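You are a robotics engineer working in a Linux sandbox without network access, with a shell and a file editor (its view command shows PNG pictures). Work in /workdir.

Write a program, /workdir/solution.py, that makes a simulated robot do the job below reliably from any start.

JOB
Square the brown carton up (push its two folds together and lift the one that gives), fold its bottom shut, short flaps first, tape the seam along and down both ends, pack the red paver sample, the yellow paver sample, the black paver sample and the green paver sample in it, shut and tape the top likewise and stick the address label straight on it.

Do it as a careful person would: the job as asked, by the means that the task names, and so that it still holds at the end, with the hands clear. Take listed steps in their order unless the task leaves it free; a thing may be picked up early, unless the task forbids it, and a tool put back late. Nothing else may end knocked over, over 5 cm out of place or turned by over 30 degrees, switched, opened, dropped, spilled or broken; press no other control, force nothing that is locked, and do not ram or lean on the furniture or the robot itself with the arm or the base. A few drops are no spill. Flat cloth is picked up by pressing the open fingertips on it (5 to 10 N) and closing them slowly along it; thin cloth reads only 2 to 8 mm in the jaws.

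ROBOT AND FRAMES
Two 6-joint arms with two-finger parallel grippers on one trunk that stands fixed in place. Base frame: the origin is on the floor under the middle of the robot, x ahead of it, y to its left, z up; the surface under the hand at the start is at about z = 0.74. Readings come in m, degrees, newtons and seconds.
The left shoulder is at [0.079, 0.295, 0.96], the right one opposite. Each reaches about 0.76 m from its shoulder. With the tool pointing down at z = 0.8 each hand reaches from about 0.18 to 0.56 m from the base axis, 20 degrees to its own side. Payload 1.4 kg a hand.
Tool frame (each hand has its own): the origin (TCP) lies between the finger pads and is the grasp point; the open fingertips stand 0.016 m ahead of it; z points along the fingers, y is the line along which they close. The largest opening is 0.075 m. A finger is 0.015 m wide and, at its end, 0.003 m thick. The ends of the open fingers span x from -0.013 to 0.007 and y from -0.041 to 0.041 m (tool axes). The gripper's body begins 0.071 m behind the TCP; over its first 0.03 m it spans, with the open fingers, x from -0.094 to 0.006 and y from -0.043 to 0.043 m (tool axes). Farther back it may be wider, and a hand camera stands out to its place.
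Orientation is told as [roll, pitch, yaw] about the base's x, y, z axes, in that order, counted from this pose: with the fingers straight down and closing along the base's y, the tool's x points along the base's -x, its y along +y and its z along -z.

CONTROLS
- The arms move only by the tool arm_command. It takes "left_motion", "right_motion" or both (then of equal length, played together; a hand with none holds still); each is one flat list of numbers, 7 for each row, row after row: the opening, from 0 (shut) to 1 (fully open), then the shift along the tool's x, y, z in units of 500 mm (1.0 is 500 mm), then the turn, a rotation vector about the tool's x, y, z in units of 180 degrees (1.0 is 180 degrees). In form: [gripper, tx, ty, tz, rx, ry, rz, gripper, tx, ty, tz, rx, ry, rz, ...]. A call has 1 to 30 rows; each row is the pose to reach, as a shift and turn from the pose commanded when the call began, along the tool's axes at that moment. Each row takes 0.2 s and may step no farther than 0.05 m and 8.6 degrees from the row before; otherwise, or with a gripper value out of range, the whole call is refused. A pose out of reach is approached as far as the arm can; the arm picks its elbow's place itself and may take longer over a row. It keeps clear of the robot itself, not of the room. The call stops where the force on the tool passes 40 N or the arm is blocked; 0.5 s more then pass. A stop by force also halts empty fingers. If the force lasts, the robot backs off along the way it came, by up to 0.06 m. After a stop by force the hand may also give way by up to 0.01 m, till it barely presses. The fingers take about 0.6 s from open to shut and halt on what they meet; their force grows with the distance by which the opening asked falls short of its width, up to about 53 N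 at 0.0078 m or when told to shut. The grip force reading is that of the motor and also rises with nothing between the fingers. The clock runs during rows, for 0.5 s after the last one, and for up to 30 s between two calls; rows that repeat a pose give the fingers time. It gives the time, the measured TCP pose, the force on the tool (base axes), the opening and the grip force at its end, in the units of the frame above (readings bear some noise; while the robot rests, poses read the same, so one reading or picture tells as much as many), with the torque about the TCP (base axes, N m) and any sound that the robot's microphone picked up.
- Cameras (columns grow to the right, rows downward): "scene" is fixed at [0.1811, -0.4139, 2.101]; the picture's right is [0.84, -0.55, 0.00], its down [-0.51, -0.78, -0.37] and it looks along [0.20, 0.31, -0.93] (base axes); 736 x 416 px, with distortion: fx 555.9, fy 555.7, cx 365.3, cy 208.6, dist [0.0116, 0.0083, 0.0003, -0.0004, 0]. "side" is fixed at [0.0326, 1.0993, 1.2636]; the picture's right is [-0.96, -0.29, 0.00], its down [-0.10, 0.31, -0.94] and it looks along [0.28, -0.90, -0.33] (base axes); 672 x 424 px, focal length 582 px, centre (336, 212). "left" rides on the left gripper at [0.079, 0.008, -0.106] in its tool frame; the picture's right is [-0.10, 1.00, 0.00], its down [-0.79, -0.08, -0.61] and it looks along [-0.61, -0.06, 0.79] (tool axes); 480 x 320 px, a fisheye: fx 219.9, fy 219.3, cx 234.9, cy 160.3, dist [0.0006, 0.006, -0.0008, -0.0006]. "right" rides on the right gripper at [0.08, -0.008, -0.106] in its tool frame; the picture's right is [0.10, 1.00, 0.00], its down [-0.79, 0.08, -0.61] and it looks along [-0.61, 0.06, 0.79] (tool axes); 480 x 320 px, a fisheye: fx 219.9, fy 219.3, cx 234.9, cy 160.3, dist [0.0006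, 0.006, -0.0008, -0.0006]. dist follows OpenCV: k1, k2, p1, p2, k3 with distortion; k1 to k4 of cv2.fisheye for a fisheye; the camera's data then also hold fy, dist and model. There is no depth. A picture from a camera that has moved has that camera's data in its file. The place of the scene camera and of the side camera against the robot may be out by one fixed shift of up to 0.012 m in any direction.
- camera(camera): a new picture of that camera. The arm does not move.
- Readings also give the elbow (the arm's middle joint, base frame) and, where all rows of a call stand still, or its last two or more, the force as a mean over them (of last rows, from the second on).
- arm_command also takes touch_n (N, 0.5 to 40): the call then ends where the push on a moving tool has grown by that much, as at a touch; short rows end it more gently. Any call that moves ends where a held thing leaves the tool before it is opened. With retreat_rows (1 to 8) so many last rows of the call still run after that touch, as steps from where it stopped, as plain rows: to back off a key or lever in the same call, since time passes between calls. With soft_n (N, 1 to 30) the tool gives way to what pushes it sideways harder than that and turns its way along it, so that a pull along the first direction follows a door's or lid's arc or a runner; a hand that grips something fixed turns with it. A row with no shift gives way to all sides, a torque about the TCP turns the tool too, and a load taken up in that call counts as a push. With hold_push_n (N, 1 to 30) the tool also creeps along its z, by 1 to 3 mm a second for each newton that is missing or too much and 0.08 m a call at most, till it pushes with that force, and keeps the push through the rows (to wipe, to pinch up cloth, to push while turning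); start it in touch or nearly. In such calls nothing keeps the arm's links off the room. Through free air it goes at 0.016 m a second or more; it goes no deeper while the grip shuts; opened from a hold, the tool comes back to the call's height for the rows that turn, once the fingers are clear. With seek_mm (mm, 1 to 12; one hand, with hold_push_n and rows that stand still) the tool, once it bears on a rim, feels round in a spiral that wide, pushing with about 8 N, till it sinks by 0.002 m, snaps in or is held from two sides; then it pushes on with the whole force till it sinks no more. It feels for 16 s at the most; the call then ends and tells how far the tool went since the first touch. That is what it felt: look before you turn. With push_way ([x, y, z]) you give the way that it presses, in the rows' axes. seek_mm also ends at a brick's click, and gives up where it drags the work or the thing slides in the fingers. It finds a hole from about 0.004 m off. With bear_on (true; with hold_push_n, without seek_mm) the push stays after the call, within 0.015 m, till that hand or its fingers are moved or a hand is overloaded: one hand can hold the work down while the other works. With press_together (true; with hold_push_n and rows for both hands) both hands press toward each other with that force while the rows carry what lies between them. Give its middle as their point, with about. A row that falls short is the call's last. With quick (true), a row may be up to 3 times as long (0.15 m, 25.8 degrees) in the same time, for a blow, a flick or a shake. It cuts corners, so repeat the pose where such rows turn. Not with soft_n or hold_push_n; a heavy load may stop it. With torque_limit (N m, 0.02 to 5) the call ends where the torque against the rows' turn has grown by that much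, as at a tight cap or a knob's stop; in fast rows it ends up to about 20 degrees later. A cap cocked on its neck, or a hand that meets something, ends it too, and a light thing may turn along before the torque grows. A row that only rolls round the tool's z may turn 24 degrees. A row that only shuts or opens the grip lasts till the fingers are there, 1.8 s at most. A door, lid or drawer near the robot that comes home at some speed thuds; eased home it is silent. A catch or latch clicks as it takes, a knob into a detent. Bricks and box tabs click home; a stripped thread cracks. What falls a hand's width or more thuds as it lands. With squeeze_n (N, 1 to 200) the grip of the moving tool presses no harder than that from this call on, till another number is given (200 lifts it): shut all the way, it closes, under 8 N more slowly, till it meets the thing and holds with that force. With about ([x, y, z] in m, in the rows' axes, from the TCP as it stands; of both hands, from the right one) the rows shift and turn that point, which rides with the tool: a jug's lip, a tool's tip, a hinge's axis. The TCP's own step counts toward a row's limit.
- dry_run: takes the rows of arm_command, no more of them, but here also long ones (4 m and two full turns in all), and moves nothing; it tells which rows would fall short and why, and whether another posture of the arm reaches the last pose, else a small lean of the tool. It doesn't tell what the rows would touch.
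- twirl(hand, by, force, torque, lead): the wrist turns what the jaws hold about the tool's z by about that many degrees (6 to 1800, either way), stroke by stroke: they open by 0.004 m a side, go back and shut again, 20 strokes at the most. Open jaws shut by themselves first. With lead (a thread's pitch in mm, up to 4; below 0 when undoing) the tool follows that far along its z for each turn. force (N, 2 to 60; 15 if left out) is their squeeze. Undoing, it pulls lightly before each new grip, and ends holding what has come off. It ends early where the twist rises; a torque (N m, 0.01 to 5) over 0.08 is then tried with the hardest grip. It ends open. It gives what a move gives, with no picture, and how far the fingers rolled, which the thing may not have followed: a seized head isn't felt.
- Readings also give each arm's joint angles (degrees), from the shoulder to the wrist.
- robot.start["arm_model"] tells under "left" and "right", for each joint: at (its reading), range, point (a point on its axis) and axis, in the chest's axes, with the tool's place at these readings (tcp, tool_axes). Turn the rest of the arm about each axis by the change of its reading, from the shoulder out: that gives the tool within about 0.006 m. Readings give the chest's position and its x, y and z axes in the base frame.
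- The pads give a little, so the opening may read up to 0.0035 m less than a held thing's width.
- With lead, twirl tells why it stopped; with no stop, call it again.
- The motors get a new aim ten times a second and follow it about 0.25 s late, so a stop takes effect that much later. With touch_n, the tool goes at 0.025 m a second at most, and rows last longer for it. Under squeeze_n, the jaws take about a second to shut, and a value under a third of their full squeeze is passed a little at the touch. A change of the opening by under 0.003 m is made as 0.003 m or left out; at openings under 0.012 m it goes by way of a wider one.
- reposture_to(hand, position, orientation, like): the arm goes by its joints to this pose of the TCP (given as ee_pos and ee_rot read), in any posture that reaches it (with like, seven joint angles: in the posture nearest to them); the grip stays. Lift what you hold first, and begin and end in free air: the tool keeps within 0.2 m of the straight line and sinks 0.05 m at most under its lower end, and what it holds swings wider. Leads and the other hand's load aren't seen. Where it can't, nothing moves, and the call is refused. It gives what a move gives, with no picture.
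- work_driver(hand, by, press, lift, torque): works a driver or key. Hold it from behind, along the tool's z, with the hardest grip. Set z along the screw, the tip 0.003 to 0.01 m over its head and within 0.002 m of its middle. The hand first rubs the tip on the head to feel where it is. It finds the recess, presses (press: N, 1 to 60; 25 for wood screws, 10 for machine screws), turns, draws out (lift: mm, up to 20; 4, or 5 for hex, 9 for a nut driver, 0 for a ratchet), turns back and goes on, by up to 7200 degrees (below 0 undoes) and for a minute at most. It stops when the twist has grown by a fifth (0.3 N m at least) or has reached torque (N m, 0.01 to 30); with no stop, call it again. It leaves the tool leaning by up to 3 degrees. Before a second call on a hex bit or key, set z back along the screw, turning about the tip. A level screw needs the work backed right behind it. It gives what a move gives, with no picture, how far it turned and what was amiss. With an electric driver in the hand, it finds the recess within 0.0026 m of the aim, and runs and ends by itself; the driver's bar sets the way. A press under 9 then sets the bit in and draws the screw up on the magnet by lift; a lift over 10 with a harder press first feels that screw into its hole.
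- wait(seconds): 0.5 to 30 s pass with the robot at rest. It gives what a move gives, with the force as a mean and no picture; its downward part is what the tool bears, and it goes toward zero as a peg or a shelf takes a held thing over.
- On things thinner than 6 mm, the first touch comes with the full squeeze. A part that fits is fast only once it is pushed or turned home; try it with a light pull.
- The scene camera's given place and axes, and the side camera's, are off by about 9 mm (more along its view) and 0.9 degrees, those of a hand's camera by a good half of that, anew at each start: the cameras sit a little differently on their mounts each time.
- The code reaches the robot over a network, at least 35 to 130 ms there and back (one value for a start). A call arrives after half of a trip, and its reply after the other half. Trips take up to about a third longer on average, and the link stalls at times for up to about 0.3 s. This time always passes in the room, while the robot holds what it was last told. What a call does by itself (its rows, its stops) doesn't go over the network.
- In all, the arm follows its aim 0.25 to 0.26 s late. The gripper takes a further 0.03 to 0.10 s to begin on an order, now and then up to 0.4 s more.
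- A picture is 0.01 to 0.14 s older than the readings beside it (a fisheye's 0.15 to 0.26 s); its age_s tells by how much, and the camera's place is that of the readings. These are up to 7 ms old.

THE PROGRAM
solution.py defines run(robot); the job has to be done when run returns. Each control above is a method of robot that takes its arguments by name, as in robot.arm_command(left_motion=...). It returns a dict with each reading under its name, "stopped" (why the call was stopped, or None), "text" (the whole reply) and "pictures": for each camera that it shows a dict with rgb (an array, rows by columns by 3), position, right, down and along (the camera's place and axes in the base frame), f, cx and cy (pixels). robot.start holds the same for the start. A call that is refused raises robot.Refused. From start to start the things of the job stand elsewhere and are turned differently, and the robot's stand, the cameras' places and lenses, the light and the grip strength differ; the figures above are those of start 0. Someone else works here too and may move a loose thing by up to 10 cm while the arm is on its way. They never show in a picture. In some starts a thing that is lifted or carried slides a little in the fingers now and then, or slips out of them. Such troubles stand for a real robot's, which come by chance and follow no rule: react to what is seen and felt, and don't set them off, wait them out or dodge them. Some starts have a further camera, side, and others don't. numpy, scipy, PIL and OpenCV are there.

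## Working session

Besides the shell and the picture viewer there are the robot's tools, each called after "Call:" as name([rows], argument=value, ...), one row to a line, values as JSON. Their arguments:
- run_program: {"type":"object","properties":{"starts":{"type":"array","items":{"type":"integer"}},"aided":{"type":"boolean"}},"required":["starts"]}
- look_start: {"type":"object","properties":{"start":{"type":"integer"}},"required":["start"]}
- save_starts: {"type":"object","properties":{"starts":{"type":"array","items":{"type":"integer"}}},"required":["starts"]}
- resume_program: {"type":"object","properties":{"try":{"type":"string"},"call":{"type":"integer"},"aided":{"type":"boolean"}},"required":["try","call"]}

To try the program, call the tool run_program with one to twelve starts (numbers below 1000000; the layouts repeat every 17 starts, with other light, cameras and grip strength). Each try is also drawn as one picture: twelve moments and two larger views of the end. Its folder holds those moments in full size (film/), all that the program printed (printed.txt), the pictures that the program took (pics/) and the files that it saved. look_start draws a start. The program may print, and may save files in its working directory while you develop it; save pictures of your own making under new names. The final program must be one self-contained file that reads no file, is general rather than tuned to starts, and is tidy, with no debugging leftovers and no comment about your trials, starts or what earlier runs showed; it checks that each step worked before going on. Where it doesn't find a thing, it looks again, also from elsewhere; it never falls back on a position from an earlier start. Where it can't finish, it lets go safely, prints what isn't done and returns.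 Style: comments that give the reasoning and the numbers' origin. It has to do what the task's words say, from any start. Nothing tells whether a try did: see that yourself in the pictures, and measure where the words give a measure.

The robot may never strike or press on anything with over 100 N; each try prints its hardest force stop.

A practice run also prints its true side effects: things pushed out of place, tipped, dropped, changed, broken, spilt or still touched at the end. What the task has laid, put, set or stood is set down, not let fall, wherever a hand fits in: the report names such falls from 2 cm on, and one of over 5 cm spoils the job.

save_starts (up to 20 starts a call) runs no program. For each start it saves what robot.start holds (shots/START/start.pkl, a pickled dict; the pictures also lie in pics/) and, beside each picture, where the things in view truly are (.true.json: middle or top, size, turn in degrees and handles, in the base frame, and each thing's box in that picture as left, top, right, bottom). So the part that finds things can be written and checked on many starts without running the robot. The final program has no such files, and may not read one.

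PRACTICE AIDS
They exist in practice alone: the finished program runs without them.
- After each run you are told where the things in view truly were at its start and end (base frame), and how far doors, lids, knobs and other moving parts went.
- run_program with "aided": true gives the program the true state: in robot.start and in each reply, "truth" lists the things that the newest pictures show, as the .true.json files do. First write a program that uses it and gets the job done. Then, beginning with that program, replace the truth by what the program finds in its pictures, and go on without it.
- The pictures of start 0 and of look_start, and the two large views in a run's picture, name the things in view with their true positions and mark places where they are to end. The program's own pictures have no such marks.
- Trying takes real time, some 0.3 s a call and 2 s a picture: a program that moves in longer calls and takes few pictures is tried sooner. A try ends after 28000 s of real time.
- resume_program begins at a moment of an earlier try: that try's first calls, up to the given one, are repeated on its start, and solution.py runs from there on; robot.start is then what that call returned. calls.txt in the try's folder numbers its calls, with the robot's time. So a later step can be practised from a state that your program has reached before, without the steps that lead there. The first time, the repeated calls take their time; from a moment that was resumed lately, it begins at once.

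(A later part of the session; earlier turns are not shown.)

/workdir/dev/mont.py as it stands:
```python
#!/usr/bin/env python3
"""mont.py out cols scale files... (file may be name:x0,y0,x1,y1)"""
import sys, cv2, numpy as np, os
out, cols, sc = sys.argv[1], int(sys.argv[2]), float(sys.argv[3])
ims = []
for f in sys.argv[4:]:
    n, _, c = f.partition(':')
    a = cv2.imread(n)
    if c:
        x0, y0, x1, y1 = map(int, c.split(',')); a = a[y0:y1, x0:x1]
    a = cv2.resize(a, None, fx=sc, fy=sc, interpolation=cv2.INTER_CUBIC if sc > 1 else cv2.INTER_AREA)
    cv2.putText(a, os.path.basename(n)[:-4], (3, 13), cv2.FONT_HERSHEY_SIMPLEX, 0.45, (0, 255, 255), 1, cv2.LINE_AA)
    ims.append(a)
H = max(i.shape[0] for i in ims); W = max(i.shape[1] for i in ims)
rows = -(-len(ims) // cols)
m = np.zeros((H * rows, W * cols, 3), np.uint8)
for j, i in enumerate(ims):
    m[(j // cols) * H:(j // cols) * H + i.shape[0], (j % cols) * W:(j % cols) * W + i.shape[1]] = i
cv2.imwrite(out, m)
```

View /workdir/v/a.png

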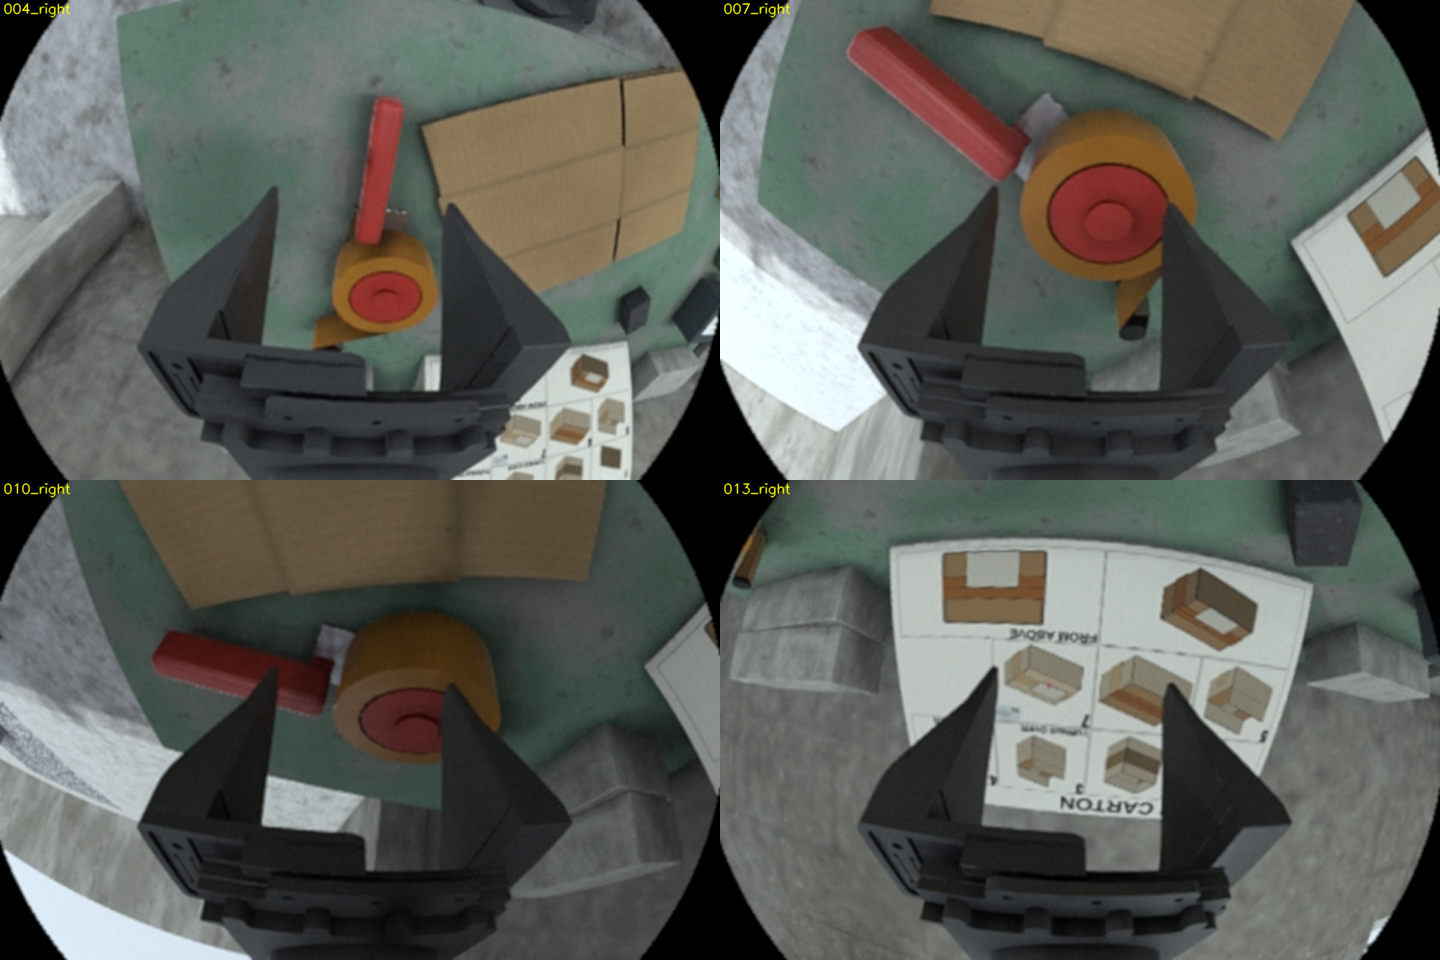

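```bash
cd /workdir; dev/mont.py v/a.png 2 3 shots/5/pics/000_side.png:440,290,672,424 shots/3/pics/000_side.png:440,300,672,424 shots/1/pics/000_side.png:400,290,632,424 shots/15/pics/000_scene.png:80,120,300,254 shots/2/pics/000_scene.png:90,40,300,174 shots/13/pics/000_scene.png:480,210,700,344; grep -o "tape gun.\{200\}" -r shots/*/pics/*.true.json | head
```

```text
(no output)
```

View /workdir/v/a.png

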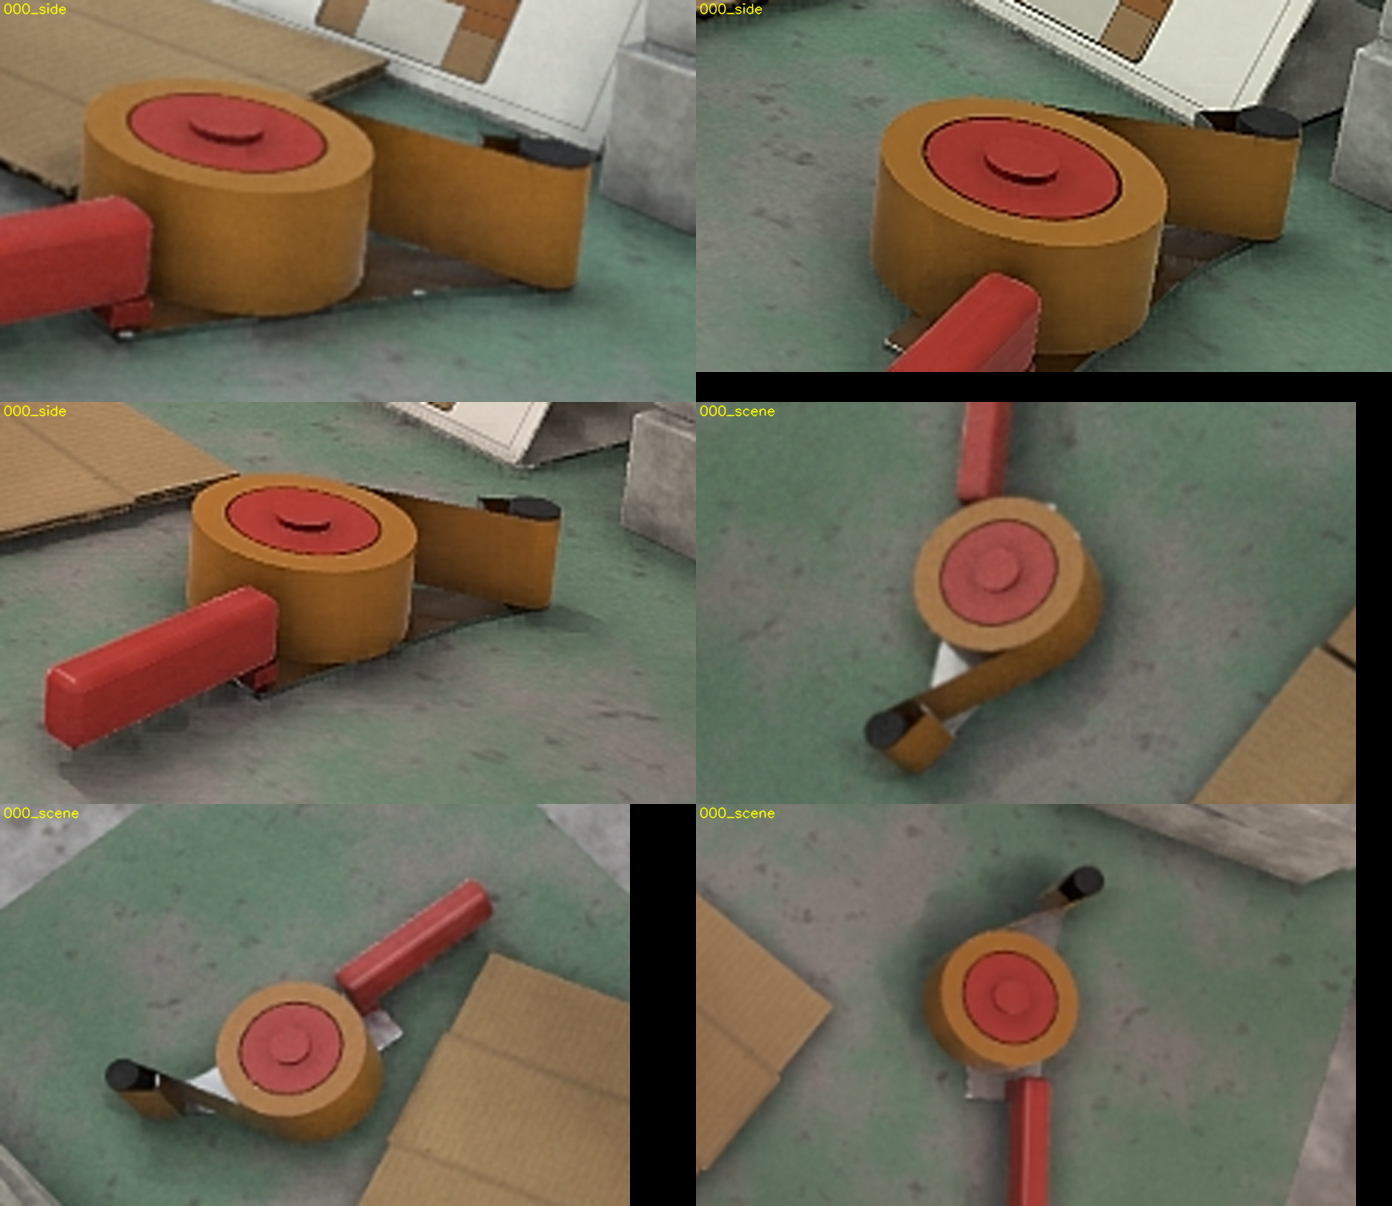

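```bash
cd /workdir/dev && cat > kin.py <<'EOF'
import numpy as np
from scipy.spatial.transform import Rotation as Rot

X, Y, Z = np.eye(3)
DOWN = np.diag([-1.0, 1.0, -1.0])   # tool axes at roll = pitch = yaw = 0


def vec(*a):
    return np.array(a, float)


def unit(v):
    return np.asarray(v, float) / np.linalg.norm(v)


def rot(axis, deg):
    x, y, z = unit(axis)
    K = np.array([[0, -z, y], [z, 0, -x], [-y, x, 0]])
    a = np.radians(deg)
    return np.eye(3) + np.sin(a) * K + (1 - np.cos(a)) * K @ K


def rotvec(R):
    return Rot.from_matrix(R).as_rotvec()


def from_rotvec(w):
    return Rot.from_rotvec(w).as_matrix()


def rpy_to_R(rpy):
    return Rot.from_euler('xyz', rpy, degrees=True).as_matrix() @ DOWN


def R_to_rpy(R):
    return Rot.from_matrix(R @ DOWN).as_euler('xyz', degrees=True)


def wrap(deg, period=360.0):
    return (deg + period / 2) % period - period / 2


class Pose:
    def __init__(self, p=(0, 0, 0), R=np.eye(3)):
        self.p, self.R = np.array(p, float), np.array(R, float)

    def __matmul__(self, o):
        if isinstance(o, Pose):
            return Pose(self.p + self.R @ o.p, self.R @ o.R)
        return np.asarray(o, float) @ self.R.T + self.p

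    def inv(self):
        return Pose(-self.R.T @ self.p, self.R.T)

    def shifted(self, *d):
        return Pose(self.p + np.ravel(d), self.R)

    def along(self, *d):
        return Pose(self.p + self.R @ np.ravel(d), self.R)

    def turned(self, axis, deg, about=None):
        R = rot(axis, deg)
        c = self.p if about is None else np.asarray(about, float)
        return Pose(c + R @ (self.p - c), R @ self.R)

    def toward(self, o, t):
        return Pose(self.p + t * (o.p - self.p), from_rotvec(t * rotvec(o.R @ self.R.T)) @ self.R)

    def gap(self, o):
        return np.linalg.norm(o.p - self.p), np.degrees(np.linalg.norm(rotvec(o.R @ self.R.T)))

    def __repr__(self):
        return '(%.4f %.4f %.4f | %.1f %.1f %.1f)' % (*self.p, *R_to_rpy(self.R))


class Kinematics:
    """Closed-form model of one arm; the lengths are those of robot.start['arm_model']."""
    SHOULDER, UPPER, FORE, FORE_UP, WRIST, HAND, HAND_X = 0.02, 0.264, 0.245, 0.06, 0.074, 0.1663, 0.044
    LOW = vec(-148, -88, 2, -88, 2, -118)
    HIGH = vec(173, 118, 175, 88, 178, 118)

    def __init__(self, side):
        self.s = -1.0 if side == 'left' else 1.0    # the left arm's readings are mirrored
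        self.base = vec(0.06, -0.3 * self.s, 0.96)

    def frames(self, q):
        """Tool pose, and a point and the axis of every joint."""
        s = self.s
        R1 = rot(Z, s * q[0])
        R2 = R1 @ rot(Y, q[1])
        R3 = R2 @ rot(Y, q[2] - 90)
        R4 = R3 @ rot(Y, q[3])
        R5 = R4 @ rot(Z, -s * (q[4] - 90))
        R6 = R5 @ rot(X, s * q[5]) @ rot(Y, 90)
        p2 = self.base + R1[:, 0] * self.SHOULDER
        p3 = p2 + R2[:, 2] * self.UPPER
        p4 = p3 + R3 @ vec(self.FORE, 0, self.FORE_UP)
        p5 = p4 + R4[:, 0] * self.WRIST
        tool = Pose(p5 + R6 @ vec(self.HAND_X, 0, self.HAND), R6)
        return tool, np.array([self.base, p2, p3, p4, p5, p5]), np.array([s * Z, R1[:, 1], R1[:, 1], R1[:, 1], -s * R4[:, 2], s * R5[:, 0]])

    def forward(self, q):
        return self.frames(q)[0]

    def jacobian(self, q):
        tool, points, axes = self.frames(q)
        return np.vstack([np.cross(axes, tool.p - points).T, axes.T])

    def inverse(self, T):
        """Joint angles (elbow up), or None where the wrist is out of reach; limits are not applied."""
        s = self.s
        w = T @ vec(-self.HAND_X, 0, -self.HAND) - self.base
        a1 = np.degrees(np.arctan2(w[1], w[0]))
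        R1 = rot(Z, a1)
        z = R1.T @ T.R[:, 2]
        a5 = np.degrees(np.arcsin(np.clip(z[1], -1, 1)))
        pitch = np.degrees(np.arctan2(-z[2], z[0]))
        pitch = wrap(pitch - 45) + 45
        R5 = R1 @ rot(Y, pitch) @ rot(Z, a5)
        y = R5.T @ T.R[:, 1]
        a6 = np.degrees(np.arctan2(y[2], y[1]))
        r = np.hypot(w[0], w[1]) - self.SHOULDER - self.WRIST * np.cos(np.radians(pitch))
        h = w[2] + self.WRIST * np.sin(np.radians(pitch))
        fore = np.hypot(self.FORE, self.FORE_UP)
        d = np.hypot(r, h)
        c = (d * d - self.UPPER ** 2 - fore ** 2) / (2 * self.UPPER * fore)
        if abs(c) > 1:
            return None
        bend = np.arccos(c)
        q2 = np.degrees(np.arctan2(r, h) - np.arctan2(fore * np.sin(bend), self.UPPER + fore * c))
        q3 = np.degrees(bend + np.arctan2(self.FORE_UP, self.FORE))
        return vec(s * a1, q2, q3, pitch + 90 - q2 - q3, 90 - s * a5, s * a6)

    def margin(self, T):
        """Degrees to the nearest joint limit or to the stretched elbow (below 0: out of reach)."""
        q = self.inverse(T)
        if q is None:
            return -99.0
        return min((q - self.LOW).min(), (self.HIGH - q).min(), q[2] - 22)
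EOF
cd /workdir && python3 -c "
import sys; sys.path.insert(0,'dev')
from kin import *
import pickle
for h in ('left','right'):
  k=Kinematics(h)
  for s in (1,8,15):
    d=pickle.load(open(f'shots/{s}/start.pkl','rb'))
    q=np.array(d['arm_model'][h]['at'])[[0,1,3,4,5,6]]
    T=k.forward(q); print(q,T,d[h+'_ee_pos'],d[h+'_ee_rot'],k.inverse(T).round(2))
  for i in range(3):
    q=np.random.uniform([-60,-20,30,-60,30,-100],[60,80,120,60,150,100]); print((k.inverse(k.forward(q))-q).round(3))
print(Kinematics('right').forward([13.4, 33.9, 89.8, 5.0, 100.7, 11.6]), '[0.6136, -0.1907, 0.9096] [4.0, -52.0, -5.3]')
"
cat > solution.py <<'EOF'
import sys, pickle, time
sys.path.insert(0, '/workdir/dev')
from kin import *
def run(robot):
    rng = np.random.default_rng(1)
    log = []
    for hand, sy in (('right', -1), ('left', 1)):
        k = Kinematics(hand)
        cmd = Pose((0.35, 0.2 * sy, 0.95), DOWN)
        r = robot.reposture_to(hand=hand, position=list(cmd.p), orientation=[0, 0, 0])
        log.append((hand, cmd.p, cmd.R, r))
        n = 0
        while n < 30:
            if n % 3 == 0:
                T = Pose(rng.uniform([0.3, 0.12, 0.92], [0.48, 0.35, 1.05]) * [1, sy, 1], rpy_to_R(rng.uniform([-20, -50, -40], [20, 0, 40])))
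            else:
                sc = [0, 1, 0.3][n % 3]
                T = Pose(cmd.p + rng.normal(0, 0.01, 3) * sc, from_rotvec(rng.normal(0, 0.04, 3) * sc) @ cmd.R)
            if min(k.margin(cmd.toward(T, t)) for t in np.linspace(0.1, 1, 10)) < 4: continue
            d, a = cmd.gap(T)
            m = int(max(d / 0.03, a / 6, 1) + 1)
            rows = []
            for i in range(1, m + 1):
                D = cmd.inv() @ cmd.toward(T, i / m)
                rows += [1.0, *(D.p / 0.5), *(rotvec(D.R) / np.pi)]
            r = robot.arm_command(**{hand + '_motion': [float(x) for x in rows]})
            cmd = T
            log.append((hand, cmd.p, cmd.R, r))
            if n % 6 == 0:
                r = robot.wait(seconds=1.0)
                log.append((hand, cmd.p, cmd.R, r))
            n += 1
        r = robot.reposture_to(hand=hand, position=[0.3, 0.35 * sy, 0.95], orientation=[0, 0, 0])
    print(log[-1][3]); print(log[-7][3])
    pickle.dump(log, open('log.pkl', 'wb'))
EOF
```

```text
[-38.11  23.16  82.36  73.8   90.63 -37.52] (0.3129 0.5348 0.9546 | 0.9 -0.2 0.6) [0.313, 0.5346, 0.9547] [0.9, -0.2, 0.6] [-38.11  23.16  82.36  73.8   90.63 -37.52]
[-41.83   4.03  98.98  77.42  90.73 -41.32] (0.2299 0.4939 0.9870 | 0.3 0.8 0.5) [0.2297, 0.4941, 0.987] [0.3, 0.8, 0.5] [-41.83   4.03  98.98  77.42  90.73 -41.32]
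[42.7  14.34 81.84 83.67 89.83 42.12] (0.2626 0.0722 1.0088 | -0.2 0.0 -0.6) [0.2627, 0.0721, 1.0088] [-0.2, 0.0, -0.6] [42.7  14.34 81.84 83.67 89.83 42.12]
[-0. -0.  0. -0.  0.  0.]
[ 0.  0.  0. -0.  0.  0.]
[-0.  0. -0.  0.  0.  0.]
[33.64 19.87 87.07 73.02 89.28 32.87] (0.3160 -0.0985 0.9543 | 0.6 0.4 0.8) [0.316, -0.0984, 0.9543] [0.6, 0.4, 0.8] [33.64 19.87 87.07 73.02 89.28 32.87]
[35.95 23.73 81.56 74.4  89.91 35.13] (0.3232 -0.0775 0.9545 | 0.3 -0.2 0.8) [0.3233, -0.0774, 0.9546] [0.2, -0.2, 0.8] [35.95 23.73 81.56 74.4  89.91 35.13]
[24.21  4.37 96.64 79.02 89.44 23.85] (0.2816 -0.1791 0.9952 | 0.5 0.3 0.4) [0.2814, -0.179, 0.9952] [0.5, 0.3, 0.4] [24.21  4.37 96.64 79.02 89.44 23.85]
[ 0. -0.  0.  0.  0.  0.]
[ 0. -0.  0.  0. -0.  0.]
[-0. -0.  0. -0.  0. -0.]
(0.6138 -0.1909 0.9100 | 4.0 -52.0 -5.3) [0.6136, -0.1907, 0.9096] [4.0, -52.0, -5.3]
```

Call:
run_program(starts=[2,5])

```text
start 2: the program ran to its end; ended at 105 s after 74 calls; force stops 0; side effects: none; picture: runs/003_start2/film.png
truly, at the start (base frame, m): brown carton middle [0.395, -0.163, 0.742], turned -66.0 degrees; paver sample middle [0.368, 0.21, 0.757], turned 87.0 degrees; brown carton inside top [0.357, -0.181, 0.818], turned -66.0 degrees; paver sample middle [0.356, 0.071, 0.757], turned -89.0 degrees; paver sample middle [0.614, -0.033, 0.757], turned 124.0 degrees; paver sample middle [0.486, 0.204, 0.757], turned 22.0 degrees; address label middle [0.583, 0.218, 0.815], turned -95.0 degrees; brown carton left bottom flap middle [0.306, -0.165, 0.748], turned to 0.0 degrees (shut 90.0, open 0.0); brown carton front bottom flap middle [0.317, -0.199, 0.742], turned to 0.0 degrees (shut 90.0, open 0.0); brown carton left wall middle [0.381, -0.131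, 0.748], turned to 2.0 degrees (shut 90.0, open 0.0); brown carton left top flap middle [0.456, -0.098, 0.748], turned to 0.0 degrees (shut 90.0, open 0.0); brown carton front top flap middle [0.474, -0.128, 0.742], turned to 0.0 degrees (shut 90.0, open 0.0); brown carton back bottom flap middle [0.378, -0.336, 0.751], turned to 0.0 degrees (shut 90.0, open 0.0); brown carton back wall middle [0.457, -0.3, 0.751], turned to 178.0 degrees (shut 90.0, open 0.0); brown carton right bottom flap middle [0.396, -0.366, 0.744], turned to -0.0 degrees (shut 90.0, open 0.0); brown carton right wall middle [0.471, -0.332, 0.744], turned to 2.0 degrees (shut 90.0, open 0.0)
truly, at the end (base frame, m): brown carton middle [0.395, -0.163, 0.742], turned -66.0 degrees; paver sample middle [0.368, 0.21, 0.757], turned 87.0 degrees; brown carton inside top [0.357, -0.181, 0.818], turned -66.0 degrees; paver sample middle [0.356, 0.071, 0.757], turned -89.0 degrees; paver sample middle [0.614, -0.033, 0.757], turned 124.0 degrees; paver sample middle [0.486, 0.204, 0.757], turned 22.0 degrees; address label middle [0.583, 0.218, 0.815], turned -95.0 degrees; brown carton back bottom flap middle [0.378, -0.336, 0.751], turned to 0.0 degrees (shut 90.0, open 0.0); brown carton right bottom flap middle [0.396, -0.366, 0.744], turned to -0.0 degrees (shut 90.0, open 0.0); brown carton back wall middle [0.457, -0.3, 0.751], turned to 178.0 degrees (shut 90.0, open 0.0); brown carton front bottom flap middle [0.317, -0.199, 0.742], turned to 0.0 degrees (shut 90.0, open 0.0); brown carton right wall middle [0.471, -0.332, 0.744], turned to 2.0 degrees (shut 90.0, open 0.0); brown carton left bottom flap middle [0.306, -0.165, 0.748], turned to 0.0 degrees (shut 90.0, open 0.0); brown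 carton left wall middle [0.381, -0.131, 0.748], turned to 2.0 degrees (shut 90.0, open 0.0); brown carton back top flap middle [0.536, -0.265, 0.751], turned to 0.0 degrees (shut 90.0, open 0.0); red tape gun middle [0.517, -0.472, 0.769], turned -3.0 degrees
truly, parts that move: brown carton left bottom flap turns from 90 (shut) to 0 (open) degrees: 0 at the start, 0 to 0 on the way, 0 at the end; brown carton front bottom flap turns from 90 (shut) to 0 (open) degrees: 0 at the start, 0 to 0 on the way, 0 at the end; brown carton left wall turns from 90 (shut) to 0 (open) degrees: 2 at the start, 2 to 2 on the way, 2 at the end; brown carton left top flap turns from 90 (shut) to 0 (open) degrees: 0 at the start, 0 to 0 on the way, 0 at the end; brown carton front top flap turns from 90 (shut) to 0 (open) degrees: 0 at the start, 0 to 0 on the way, 0 at the end; brown carton back bottom flap turns from 90 (shut) to 0 (open) degrees: 0 at the start, 0 to 0 on the way, 0 at the end; brown carton back wall turns from 90 (shut) to 0 (open) degrees: 178 at the start, 178 to 178 on the way, 178 at the end; brown carton right bottom flap turns from 90 (shut) to 0 (open) degrees: -0 at the start, -0 to -0 on the way, -0 at the end
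 [0.0, 1.0, 0.0], [0.0, 0.0, 1.0]]", 'time_s': 104.2, 'left_ee_pos': [0.3395, 0.2316, 0.974], 'left_ee_rot': [2.5, -25.3, -36.2], 'left_ft_force': [-3.8, -1.0, -2.8], 'left_ft_torque': [0.05, -0.04, 0.11], 'left_grip_width': 0.0751, 'left_grasp_force': 0.1, 'left_joint angles': [12.6, -10.2, 0.0, 116.1, 49.7, 82.5, -21.4], 'left_elbow': [0.0338, 0.306, 1.2199], 'right_ee_pos': [0.3017, -0.3513, 0.9521], 'right_ee_rot': [-0.7, -0.7, -0.4], 'right_ft_force': [-1.2, 1.8, 0.7], 'right_ft_torque': [-0.06, 0.01, -0.08], 'right_grip_width': 0.0751, 'right_grasp_force': 0.1, 'right_joint angles': [-9.9, 3.5, 0.0, 107.2, 68.4, 90.6, -9.5], 'right_elbow': [0.0959, -0.3059, 1.2229], "left joints allow a turn about the tool's z of": [100.0, -150.0], 'chest position': [-0.0002, 0.0001, 0.96], 'chest axes': [[1.0, 0.0, 0.0], [0.0, 1.0, 0.0], [0.0, 0.0, 1.0]], 'pictures': {}}
{'stopped': None, 'text': "time_s: 96.1\nleft_ee_pos: [0.4326, 0.1462, 1.0254]\nleft_ee_rot: [12.0, -40.4, 9.6]\nleft_ft_force: [-4.5, 4.7, -3.6]\nleft_ft_torque: [-0.1, 0.0, -0.08]\nleft_grip_width: 0.0751\nleft_grasp_force: 0.1\nleft_joint angles: [33.0, 14.6, 0.0, 82.3, 59.5, 125.6, 39.4]\nleft_elbow: [0.133, 0.253, 1.215]\nright_ee_pos: [0.302, -0.3515, 0.9523]\nright_ee_rot: [-0.7, -0.8, -0.4]\nright_ft_force: [-1.3, 0.0, 0.4]\nright_ft_torque: [-0.03, -0.06, -0.05]\nright_grip_width: 0.0751\nright_grasp_force: 0.0\nright_joint angles: [-9.9, 3.5, 0.0, 107.2, 68.4, 90.6, -9.5]\nright_elbow: [0.096, -0.306, 1.2238]\nleft joints allow a turn about the tool's z of: [160.0, -70.0]\nchest position: [-0.0002, 0.0001, 0.96]\nchest axes: [[1.0, 0.0, 0.0], [0.0, 1.0, 0.0], [0.0, 0.0, 1.0]]", 'time_s': 96.1, 'left_ee_pos': [0.4326, 0.1462, 1.0254], 'left_ee_rot': [12.0, -40.4, 9.6], 'left_ft_force': [-4.5, 4.7, -3.6],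 'left_ft_torque': [-0.1, 0.0, -0.08], 'left_grip_width': 0.0751, 'left_grasp_force': 0.1, 'left_joint angles': [33.0, 14.6, 0.0, 82.3, 59.5, 125.6, 39.4], 'left_elbow': [0.133, 0.253, 1.215], 'right_ee_pos': [0.302, -0.3515, 0.9523], 'right_ee_rot': [-0.7, -0.8, -0.4], 'right_ft_force': [-1.3, 0.0, 0.4], 'right_ft_torque': [-0.03, -0.06, -0.05], 'right_grip_width': 0.0751, 'right_grasp_force': 0.0, 'right_joint angles': [-9.9, 3.5, 0.0, 107.2, 68.4, 90.6, -9.5], 'right_elbow': [0.096, -0.306, 1.2238], "left joints allow a turn about the tool's z of": [160.0, -70.0], 'chest position': [-0.0002, 0.0001, 0.96], 'chest axes': [[1.0, 0.0, 0.0], [0.0, 1.0, 0.0], [0.0, 0.0, 1.0]], 'pictures': {}}

start 5: the program ran to its end; ended at 103 s after 74 calls; force stops 0; side effects: none; picture: runs/003_start5/film.png
truly, at the start (base frame, m): brown carton middle [0.495, -0.102, 0.742], turned -78.0 degrees; paver sample middle [0.373, 0.096, 0.757], turned -90.0 degrees; brown carton inside top [0.454, -0.111, 0.818], turned -78.0 degrees; paver sample middle [0.248, 0.319, 0.757], turned 38.0 degrees; paver sample middle [0.344, 0.204, 0.757], turned 92.0 degrees; paver sample middle [0.242, 0.015, 0.757], turned -154.0 degrees; address label middle [0.475, 0.232, 0.815], turned -101.0 degrees; brown carton left bottom flap middle [0.407, -0.085, 0.748], turned to 0.0 degrees (shut 90.0, open 0.0); brown carton front bottom flap middle [0.411, -0.12, 0.742], turned to 0.1 degrees (shut 90.0, open 0.0); label feeder middle [0.5, 0.227, 0.777], turned -101.0 degrees; brown carton left wall middle [0.488, -0.067, 0.748], turned to 2.0 degrees (shut 90.0, open 0.0); brown carton back bottom flap middle [0.443, -0.266, 0.751], turned to 0.0 degrees (shut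 90.0, open 0.0); brown carton right bottom flap middle [0.454, -0.3, 0.744], turned to -0.0 degrees (shut 90.0, open 0.0); brown carton left top flap middle [0.568, -0.05, 0.748], turned to 0.0 degrees (shut 90.0, open 0.0); brown carton back wall middle [0.527, -0.248, 0.751], turned to 178.0 degrees (shut 90.0, open 0.0); brown carton front top flap middle [0.58, -0.083, 0.742], turned to 0.0 degrees (shut 90.0, open 0.0)
truly, at the end (base frame, m): brown carton middle [0.495, -0.102, 0.742], turned -78.0 degrees; paver sample middle [0.373, 0.096, 0.757], turned -90.0 degrees; brown carton inside top [0.454, -0.111, 0.818], turned -78.0 degrees; paver sample middle [0.248, 0.319, 0.757], turned 38.0 degrees; paver sample middle [0.344, 0.204, 0.757], turned 92.0 degrees; paver sample middle [0.242, 0.015, 0.757], turned -154.0 degrees; address label middle [0.475, 0.232, 0.815], turned -101.0 degrees; red tape gun middle [0.423, -0.439, 0.769], turned -5.0 degrees; brown carton back bottom flap middle [0.443, -0.266, 0.751], turned to 0.0 degrees (shut 90.0, open 0.0); brown carton right bottom flap middle [0.454, -0.3, 0.744], turned to -0.0 degrees (shut 90.0, open 0.0); label feeder middle [0.5, 0.227, 0.777], turned -101.0 degrees; brown carton back wall middle [0.527, -0.248, 0.751], turned to 178.0 degrees (shut 90.0, open 0.0); brown carton front bottom flap middle [0.411, -0.12, 0.742], turned to 0.1 degrees (shut 90.0, open 0.0); brown carton left bottom flap middle [0.407, -0.085, 0.748], turned to 0.0 degrees (shut 90.0, open 0.0); brown carton right top flap middle [0.615, -0.265, 0.744], turned to -0.0 degrees (shut 90.0, open 0.0); brown carton back top flap middle [0.611, -0.23, 0.751], turned to -0.0 degrees (shut 90.0, open 0.0)
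truly, parts that move: brown carton left bottom flap turns from 90 (shut) to 0 (open) degrees: 0 at the start, 0 to 0 on the way, 0 at the end; brown carton front bottom flap turns from 90 (shut) to 0 (open) degrees: 0.1 at the start, 0.1 to 0.1 on the way, 0.1 at the end; brown carton left wall turns from 90 (shut) to 0 (open) degrees: 2 at the start, 2 to 2 on the way, 2 at the end; brown carton back bottom flap turns from 90 (shut) to 0 (open) degrees: 0 at the start, 0 to 0 on the way, 0 at the end; brown carton right bottom flap turns from 90 (shut) to 0 (open) degrees: -0 at the start, -0 to -0 on the way, -0 at the end; brown carton left top flap turns from 90 (shut) to 0 (open) degrees: 0 at the start, 0 to 0 on the way, 0 at the end; brown carton back wall turns from 90 (shut) to 0 (open) degrees: 178 at the start, 178 to 178 on the way, 178 at the end; brown carton front top flap turns from 90 (shut) to 0 (open) degrees: 0 at the start, 0 to 0 on the way, 0 at the end
0.0, 0.0], [0.0, 1.0, 0.0], [0.0, 0.0, 1.0]]", 'time_s': 101.7, 'left_ee_pos': [0.3392, 0.2318, 0.9741], 'left_ee_rot': [2.3, -25.4, -36.0], 'left_ft_force': [-4.2, -0.2, -1.8], 'left_ft_torque': [0.05, 0.0, 0.09], 'left_grip_width': 0.075, 'left_grasp_force': 0.1, 'left_joint angles': [12.4, -10.1, 0.0, 116.0, 49.8, 82.2, -21.4], 'left_elbow': [0.034, 0.3061, 1.2198], 'right_ee_pos': [0.3007, -0.351, 0.9514], 'right_ee_rot': [-0.5, -0.6, -0.3], 'right_ft_force': [-1.3, 0.1, -1.5], 'right_ft_torque': [-0.05, 0.0, -0.04], 'right_grip_width': 0.075, 'right_grasp_force': 0.0, 'right_joint angles': [-9.9, 3.5, 0.0, 107.4, 68.4, 90.4, -9.6], 'right_elbow': [0.096, -0.3061, 1.224], "left joints allow a turn about the tool's z of": [100.0, -150.0], 'chest position': [-0.0001, -0.0, 0.96], 'chest axes':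 [[1.0, 0.0, 0.0], [0.0, 1.0, 0.0], [0.0, 0.0, 1.0]], 'pictures': {}}
{'stopped': None, 'text': "time_s: 93.5\nleft_ee_pos: [0.4324, 0.1481, 1.0248]\nleft_ee_rot: [11.9, -40.3, 9.6]\nleft_ft_force: [-5.1, 4.8, -3.0]\nleft_ft_torque: [-0.08, 0.01, -0.1]\nleft_grip_width: 0.075\nleft_grasp_force: 0.0\nleft_joint angles: [32.8, 14.2, 0.0, 82.9, 59.1, 125.4, 39.0]\nleft_elbow: [0.1308, 0.2541, 1.2159]\nright_ee_pos: [0.3007, -0.351, 0.9515]\nright_ee_rot: [-0.5, -0.6, -0.3]\nright_ft_force: [-1.0, 0.1, 1.1]\nright_ft_torque: [-0.02, -0.03, 0.02]\nright_grip_width: 0.075\nright_grasp_force: 0.0\nright_joint angles: [-9.9, 3.5, 0.0, 107.4, 68.4, 90.4, -9.6]\nright_elbow: [0.096, -0.3061, 1.224]\nleft joints allow a turn about the tool's z of: [160.0, -70.0]\nchest position: [-0.0001, -0.0, 0.96]\nchest axes: [[1.0, 0.0, 0.0], [0.0, 1.0, 0.0], [0.0, 0.0, 1.0]]", 'time_s': 93.5, 'left_ee_pos': [0.4324, 0.1481, 1.0248], 'left_ee_rot': [11.9, -40.3, 9.6], 'left_ft_force': [-5.1, 4.8, -3.0], 'left_ft_torque': [-0.08, 0.01, -0.1], 'left_grip_width': 0.075, 'left_grasp_force': 0.0, 'left_joint angles': [32.8, 14.2, 0.0, 82.9, 59.1, 125.4, 39.0], 'left_elbow': [0.1308, 0.2541, 1.2159], 'right_ee_pos': [0.3007, -0.351, 0.9515], 'right_ee_rot': [-0.5, -0.6, -0.3], 'right_ft_force': [-1.0, 0.1, 1.1], 'right_ft_torque': [-0.02, -0.03, 0.02], 'right_grip_width': 0.075, 'right_grasp_force': 0.0, 'right_joint angles': [-9.9, 3.5, 0.0, 107.4, 68.4, 90.4, -9.6], 'right_elbow': [0.096, -0.3061, 1.224], "left joints allow a turn about the tool's z of": [160.0, -70.0], 'chest position': [-0.0001, -0.0, 0.96], 'chest axes': [[1.0, 0.0, 0.0], [0.0, 1.0, 0.0], [0.0, 0.0, 1.0]], 'pictures': {}}
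```

```bash
cd /workdir; ls runs/003_start2; cat > dev/an_kp.py <<'EOF'
import sys,pickle; sys.path.insert(0,'/workdir/dev')
from kin import *
np.set_printoptions(precision=2,suppress=True,linewidth=160)
for run in ('003_start2','003_start5'):
  log=pickle.load(open(f'/workdir/runs/{run}/log.pkl','rb'))
  for hand in ('right','left'):
    k=Kinematics(hand); E=[];Tq=[]
    for h,p,R,r in log:
        if h!=hand: continue
        qc=k.inverse(Pose(p,R)); q=np.array(r[h+'_joint angles'])[[0,1,3,4,5,6]]
        w=np.r_[r[h+'_ft_force'],r[h+'_ft_torque']]
        tau=k.jacobian(q).T@w
        E.append(q-qc);Tq.append(tau)
        if run.endswith('2') and hand=='right' and len(E)<20: print(q-qc,tau,r['time_s'])
    E=np.array(E);Tq=np.array(Tq)
    kp=(np.radians(E)*Tq).sum(0)/(np.radians(E)**2).sum(0)
    print(run,hand,'kp',kp,'res',(Tq-kp*np.radians(E)).std(0),'max',np.abs(E).max(0),'mean',E.mean(0))
EOF
python3 dev/an_kp.py
```

```text
calls.txt
film
film.png
log.pkl
pics
printed.txt
solution.py
[-0.07 -0.14 -0.54  1.89 -0.2   1.93] [ 0.02 -0.13 -0.37 -0.17 -0.18  0.11] 0.9
[-0.07  0.77 -0.68  1.61  1.54  0.72] [-0.39 -0.3  -1.87 -1.26  0.19  0.04] 3.0
[-0.17  0.57 -0.58  1.01  0.84  0.42] [-0.2  -0.51 -1.99 -1.24  0.06  0.07] 4.6
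[-0.25  0.51 -0.52 -0.38  0.87  0.58] [-0.45 -0.31 -1.66 -1.15  0.2  -0.02] 5.6
[ 0.06  0.78 -0.66 -0.15  0.91  0.47] [-0.18 -0.45 -1.48 -0.92  0.08  0.03] 6.6
[-0.42 -0.44  0.63 -1.62 -1.86 -0.5 ] [-0.49  0.74  1.74  0.95  0.2  -0.06] 8.6
[ 0.02  0.34 -0.41 -0.85 -0.58  0.6 ] [ 0.24 -0.55 -1.42 -0.89 -0.2   0.07] 9.6
[ 0.   -0.26 -0.12 -0.06  0.83  0.69] [ 0.14 -0.17 -0.36 -0.21 -0.07  0.11] 10.6
[ 0.27 -0.82  1.27 -1.08  0.77 -1.29] [ 0.22  0.86  2.1   1.35  0.03 -0.05] 12.4
[ 0.27 -0.82  1.07 -0.58  0.57 -0.59] [ 0.35  0.58  1.86  1.29  0.02 -0.07] 14.0
[ 0.4  -0.36  0.22 -0.07  0.66 -0.25] [ 0.51  0.2   0.87  0.64 -0.14  0.03] 15.0
[-0.08 -1.19  0.88 -0.51  0.16 -0.61] [ 0.22  0.93  2.1   1.25 -0.   -0.11] 16.0
[ 0.49  0.5  -1.08 -1.05  1.46 -0.15] [ 0.02 -0.55 -1.19 -0.69 -0.04  0.02] 17.8
[-0.2   0.94 -0.88  0.69 -0.67 -0.39] [-0.38 -0.31 -1.32 -0.83  0.13 -0.06] 18.9
[-0.23  0.21 -0.98  0.87 -0.53 -0.76] [-0.42 -0.46 -1.35 -0.77  0.13 -0.08] 19.9
[-0.14 -1.02  1.47 -1.27 -0.61  1.45] [ 0.1   0.71  2.01  1.3  -0.09  0.15] 22.3
[-0.14 -0.92  0.87 -0.47 -0.51  0.65] [-0.21  0.83  2.06  1.29  0.08  0.13] 23.9
[ 0.43  0.96 -0.65  0.77 -0.57 -0.93] [ 0.23 -0.37 -1.84 -1.39 -0.18 -0.12] 25.0
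[ 0.13 -0.01  0.33  0.26 -0.44 -0.42] [ 0.53  0.34  0.72  0.42 -0.28  0.05] 26.0
003_start2 right kp [ 38.88 -33.87 106.25 -31.27  -1.7    4.15] res [0.23 0.32 0.52 0.86 0.13 0.07] max [0.6  1.36 1.47 1.89 2.01 2.6 ] mean [ 0.08 -0.   -0.07  0.09  0.17  0.17]
003_start2 left kp [ 68.66 -29.62  95.83 -32.45  -0.3    4.33] res [0.33 0.36 0.64 0.91 0.21 0.13] max [0.77 1.76 1.78 2.61 2.66 2.47] mean [0.01 0.05 0.08 0.04 0.04 0.11]
003_start5 right kp [ 22.03 -28.74 112.82 -30.8   -1.02   3.83] res [0.3  0.33 0.46 0.95 0.14 0.09] max [0.53 1.18 1.27 1.82 2.44 2.4 ] mean [ 0.12  0.08 -0.05  0.09  0.2   0.15]
003_start5 left kp [ 87.5  -32.36 110.49 -38.58   0.67   5.46] res [0.34 0.34 0.51 0.88 0.19 0.13] max [0.62 1.56 1.55 2.93 2.46 2.03] mean [-0.1  -0.09  0.1   0.08 -0.04  0.04]
```

```bash
cd /workdir; cat > dev/an_kp.py <<'EOF'
import sys,pickle; sys.path.insert(0,'/workdir/dev')
from kin import *
np.set_printoptions(precision=2,suppress=True,linewidth=160)
D=[]
for run in ('003_start2','003_start5'):
  log=pickle.load(open(f'/workdir/runs/{run}/log.pkl','rb'))
  for h,p,R,r in log:
        k=Kinematics(h)
        qc=k.inverse(Pose(p,R)); q=np.array(r[h+'_joint angles'])[[0,1,3,4,5,6]]
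        w=np.r_[r[h+'_ft_force'],r[h+'_ft_torque']]
        D.append((k.jacobian(q),np.radians(q-qc),w,k.forward(q).p-p))
print('pos err rms',np.array([d[3] for d in D]).std(0)*1000)
for name,f in [('full',lambda J:np.linalg.inv(J.T)),('pos',lambda J:np.vstack([np.linalg.pinv(J[:3].T),np.zeros((3,6))]))]+[(f'dls{l},{s}',(lambda l,s:lambda J:np.diag([1,1,1,s,s,s])@np.linalg.solve(np.diag([1,1,1,s,s,s])@J@J.T@np.diag([1,1,1,s,s,s])+l*l*np.eye(6),np.diag([1,1,1,s,s,s])@J))(l,s)) for l in (0.03,0.1) for s in (1,0.1,0.03)]:
    A=np.vstack([(f(J)*e)[:3] for J,e,w,_ in D]); b=np.concatenate([w[:3] for J,e,w,_ in D])
    x=np.linalg.lstsq(A,b,rcond=None)[0]; print(name,x,(A@x-b).std(),b.std())
A=np.array([d[3] for d in D]); B=np.array([d[2][:3] for d in D]); x=np.linalg.lstsq(A,B,rcond=None)[0]; print(x,(A@x-B).std(0))
EOF
python3 dev/an_kp.py
```

```text
pos err rms [3.11 2.56 2.89]
full [30.66 42.23 35.96  0.43  7.24 -0.23] 0.8594406295790454 2.9267312754171337
pos [ 61.84  20.7  166.41   6.48  -2.42  10.39] 1.225599370109891 2.9267312754171337
dls0.03,1 [31.75 43.38 37.92  0.81  7.42 -0.14] 0.8580870730618015 2.9267312754171337
dls0.03,0.1 [36.37 44.92 49.85  4.44 10.18  0.97] 0.9004940930262881 2.9267312754171337
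dls0.03,0.03 [ 56.79  34.67 110.44   8.22   9.26   9.8 ] 1.1173650255605807 2.9267312754171337
dls0.1,1 [41.77 52.72 57.22  3.71  9.38  0.77] 0.8959030661913866 2.9267312754171337
dls0.1,0.1 [ 63.64  41.61 125.     8.71   9.12  10.8 ] 1.1105291923045364 2.9267312754171337
dls0.1,0.03 [ 66.33  29.68 171.03   6.86  -0.37  20.3 ] 1.1900667459500334 2.9267312754171337
[[ 656.54 -216.45  256.5 ]
 [-300.95  217.67 -200.06]
 [-527.84  220.74   60.2 ]] [3.38 2.04 1.79]
```

```bash
cd /workdir/dev && cat > lib0.py <<'EOF'
import pickle, time
from kin import *

class Arm:
    def __init__(self, bot, side):
        self.bot, self.side, self.kin = bot, side, Kinematics(side)
        self.grip = 1.0
        self.take(bot.robot.start)
        self.cmd = self.pose
    def take(self, r):
        s = self.side
        if s + '_ee_pos' in r:
            self.pose = Pose(r[s + '_ee_pos'], rpy_to_R(r[s + '_ee_rot']))
            self.q = np.array(r[s + '_joint angles'])[[0, 1, 3, 4, 5, 6]]
            self.force = np.array(r[s + '_ft_force']); self.torque = np.array(r[s + '_ft_torque'])
            self.width = r[s + '_grip_width']; self.gforce = r[s + '_grasp_force']
    def line(self, T, v=0.2, w=35, start=None):
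        a = start or self.cmd
        d, ang = a.gap(T)
        n = int(max(d / (v * 0.2), ang / (w * 0.2))) + 1
        return [a.toward(T, (i + 1) / n) for i in range(n)]
    def swing(self, T, v=0.22, w=40):
        q0, q1 = self.kin.inverse(self.cmd), self.kin.inverse(T)
        n = 1
        while True:
            P = [self.cmd] + [self.kin.forward(q0 + (q1 - q0) * (i + 1) / n) for i in range(n)]
            g = np.array([a.gap(b) for a, b in zip(P, P[1:])])
            if g[:, 0].max() < v * 0.2 and g[:, 1].max() < w * 0.2: return P[1:]
            n += 1
    def sync(self, T=None):
        T = T or self.cmd
        self.bot.note(self.bot.robot.reposture_to(hand=self.side, position=[float(x) for x in T.p], orientation=[float(x) for x in R_to_rpy(T.R)]))
        self.cmd = T
    def go(self, T, v=0.2, w=35, **kw):
        return self.bot.play({self: self.line(T, v, w)}, **kw)
    def jump(self, T, **kw):
        return self.bot.play({self: self.swing(T)}, **kw)
    def set_grip(self, g, n=4, **kw):
        self.grip = g
        return self.bot.play({self: [self.cmd] * n}, **kw)

class Bot:
    def __init__(self, robot):
        self.robot = robot
        self.left, self.right = Arm(self, 'left'), Arm(self, 'right')
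        self.arms = (self.left, self.right)
        self.truth = robot.start.get('truth'); self.t = robot.start.get('time_s', 0)
        self.log = []; self.npic = 0
    def note(self, r):
        for a in self.arms: a.take(r)
        self.truth = r.get('truth', self.truth); self.t = r.get('time_s', self.t)
        self.last = r
        return r
    def play(self, paths, **kw):
        n = max(len(p) for p in paths.values())
        paths = {a: list(p) + [p[-1]] * (n - len(p)) for a, p in paths.items()}
        for i in range(0, n, 30):
            args = {}
            for a, p in paths.items():
                rows = []; inv = a.cmd.inv()
                for T in p[i:i + 30]:
                    D = inv @ T
                    rows += [a.grip, *(D.p / 0.5), *(rotvec(D.R) / np.pi)]
                args[a.side + '_motion'] = [float(x) for x in rows]
            r = self.note(self.robot.arm_command(**args, **kw))
            for a, p in paths.items():
                a.cmd = p[i:i + 30][-1]
            odd = [f'{k}: {v}' for k, v in r.items() if v and k not in ('text', 'truth', 'pictures', 'time_s') and not any(w in k for w in ('_ee_', '_ft_', '_grip_w', '_grasp_f', 'joint', 'elbow', 'chest'))]
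            if odd: self.say('ODD', odd)
            if r['stopped'] or any('reach' in k for k in r):
                for a in paths: a.cmd = a.pose
                break
        return r
    def pic(self, cam, tag=''):
        r = self.note(self.robot.camera(camera=cam))
        p = r['pictures'][cam]; self.npic += 1
        self.log.append(dict(cam=cam, tag=tag, pic=p, truth=self.truth, t=self.t, arms={a.side: dict(q=a.q, p=a.pose.p, R=a.pose.R, cp=a.cmd.p, cR=a.cmd.R, F=a.force, T=a.torque, w=a.width) for a in self.arms}))
        import cv2
        cv2.imwrite(f'p{self.npic:03d}_{tag}_{cam}.png', p['rgb'][..., ::-1])
        return p
    def thing(self, name):
        return [t for t in self.truth if t['name'] == name]
    def say(self, *a):
        with open('log.txt', 'a') as f: print(f'[{self.t:.1f}]', *a, file=f)
    def save(self):
        pickle.dump(self.log, open('log.pkl', 'wb'))
EOF
cd /workdir; cat > solution.py <<'EOF'
import sys
sys.path.insert(0, '/workdir/dev')
from lib0 import *
def run(robot):
    t0 = time.time()
    b = Bot(robot); rng = np.random.default_rng(2)
    park = {a: a.kin.forward([-75, 5, 90, 70, 90, 0]) for a in b.arms}
    b.play({a: a.swing(park[a]) for a in b.arms})
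    for a in b.arms: a.sync()
    b.pic('scene', 'clean'); b.pic('side', 'clean')
    for a in b.arms:
        n = 0
        while n < 26:
            sy = -a.kin.s
            if n % 2 == 0:
                T = Pose(rng.uniform([0.28, -0.05, 0.88], [0.52, 0.35, 1.02]) * [1, sy, 1], rot(Z, rng.uniform(-60, 30) * sy) @ rot(Y, rng.uniform(-45, 15)) @ rot(X, rng.uniform(-30, 30)) @ rot(Z, rng.uniform(-50, 50)) @ DOWN)
                if a.kin.margin(T) < 6 or min(P.p[2] for P in a.swing(T)) < 0.87: continue
                a.jump(T)
            else:
                q = a.kin.inverse(T); sg = np.sign(q - qprev)
                a.jump(a.kin.forward(q + sg * [2, 2, 2, 5, 5, 6])); a.jump(T)
            b.note(robot.wait(seconds=0.5))
            b.pic(a.side, str(n))
            if n % 2 == 0: qprev = locals().get('ql', a.kin.inverse(park[a])); ql = a.kin.inverse(T)
            n += 1
        a.jump(park[a]); del ql
    b.save(); b.say('real', time.time() - t0)
EOF
```

```text
(no output)
```

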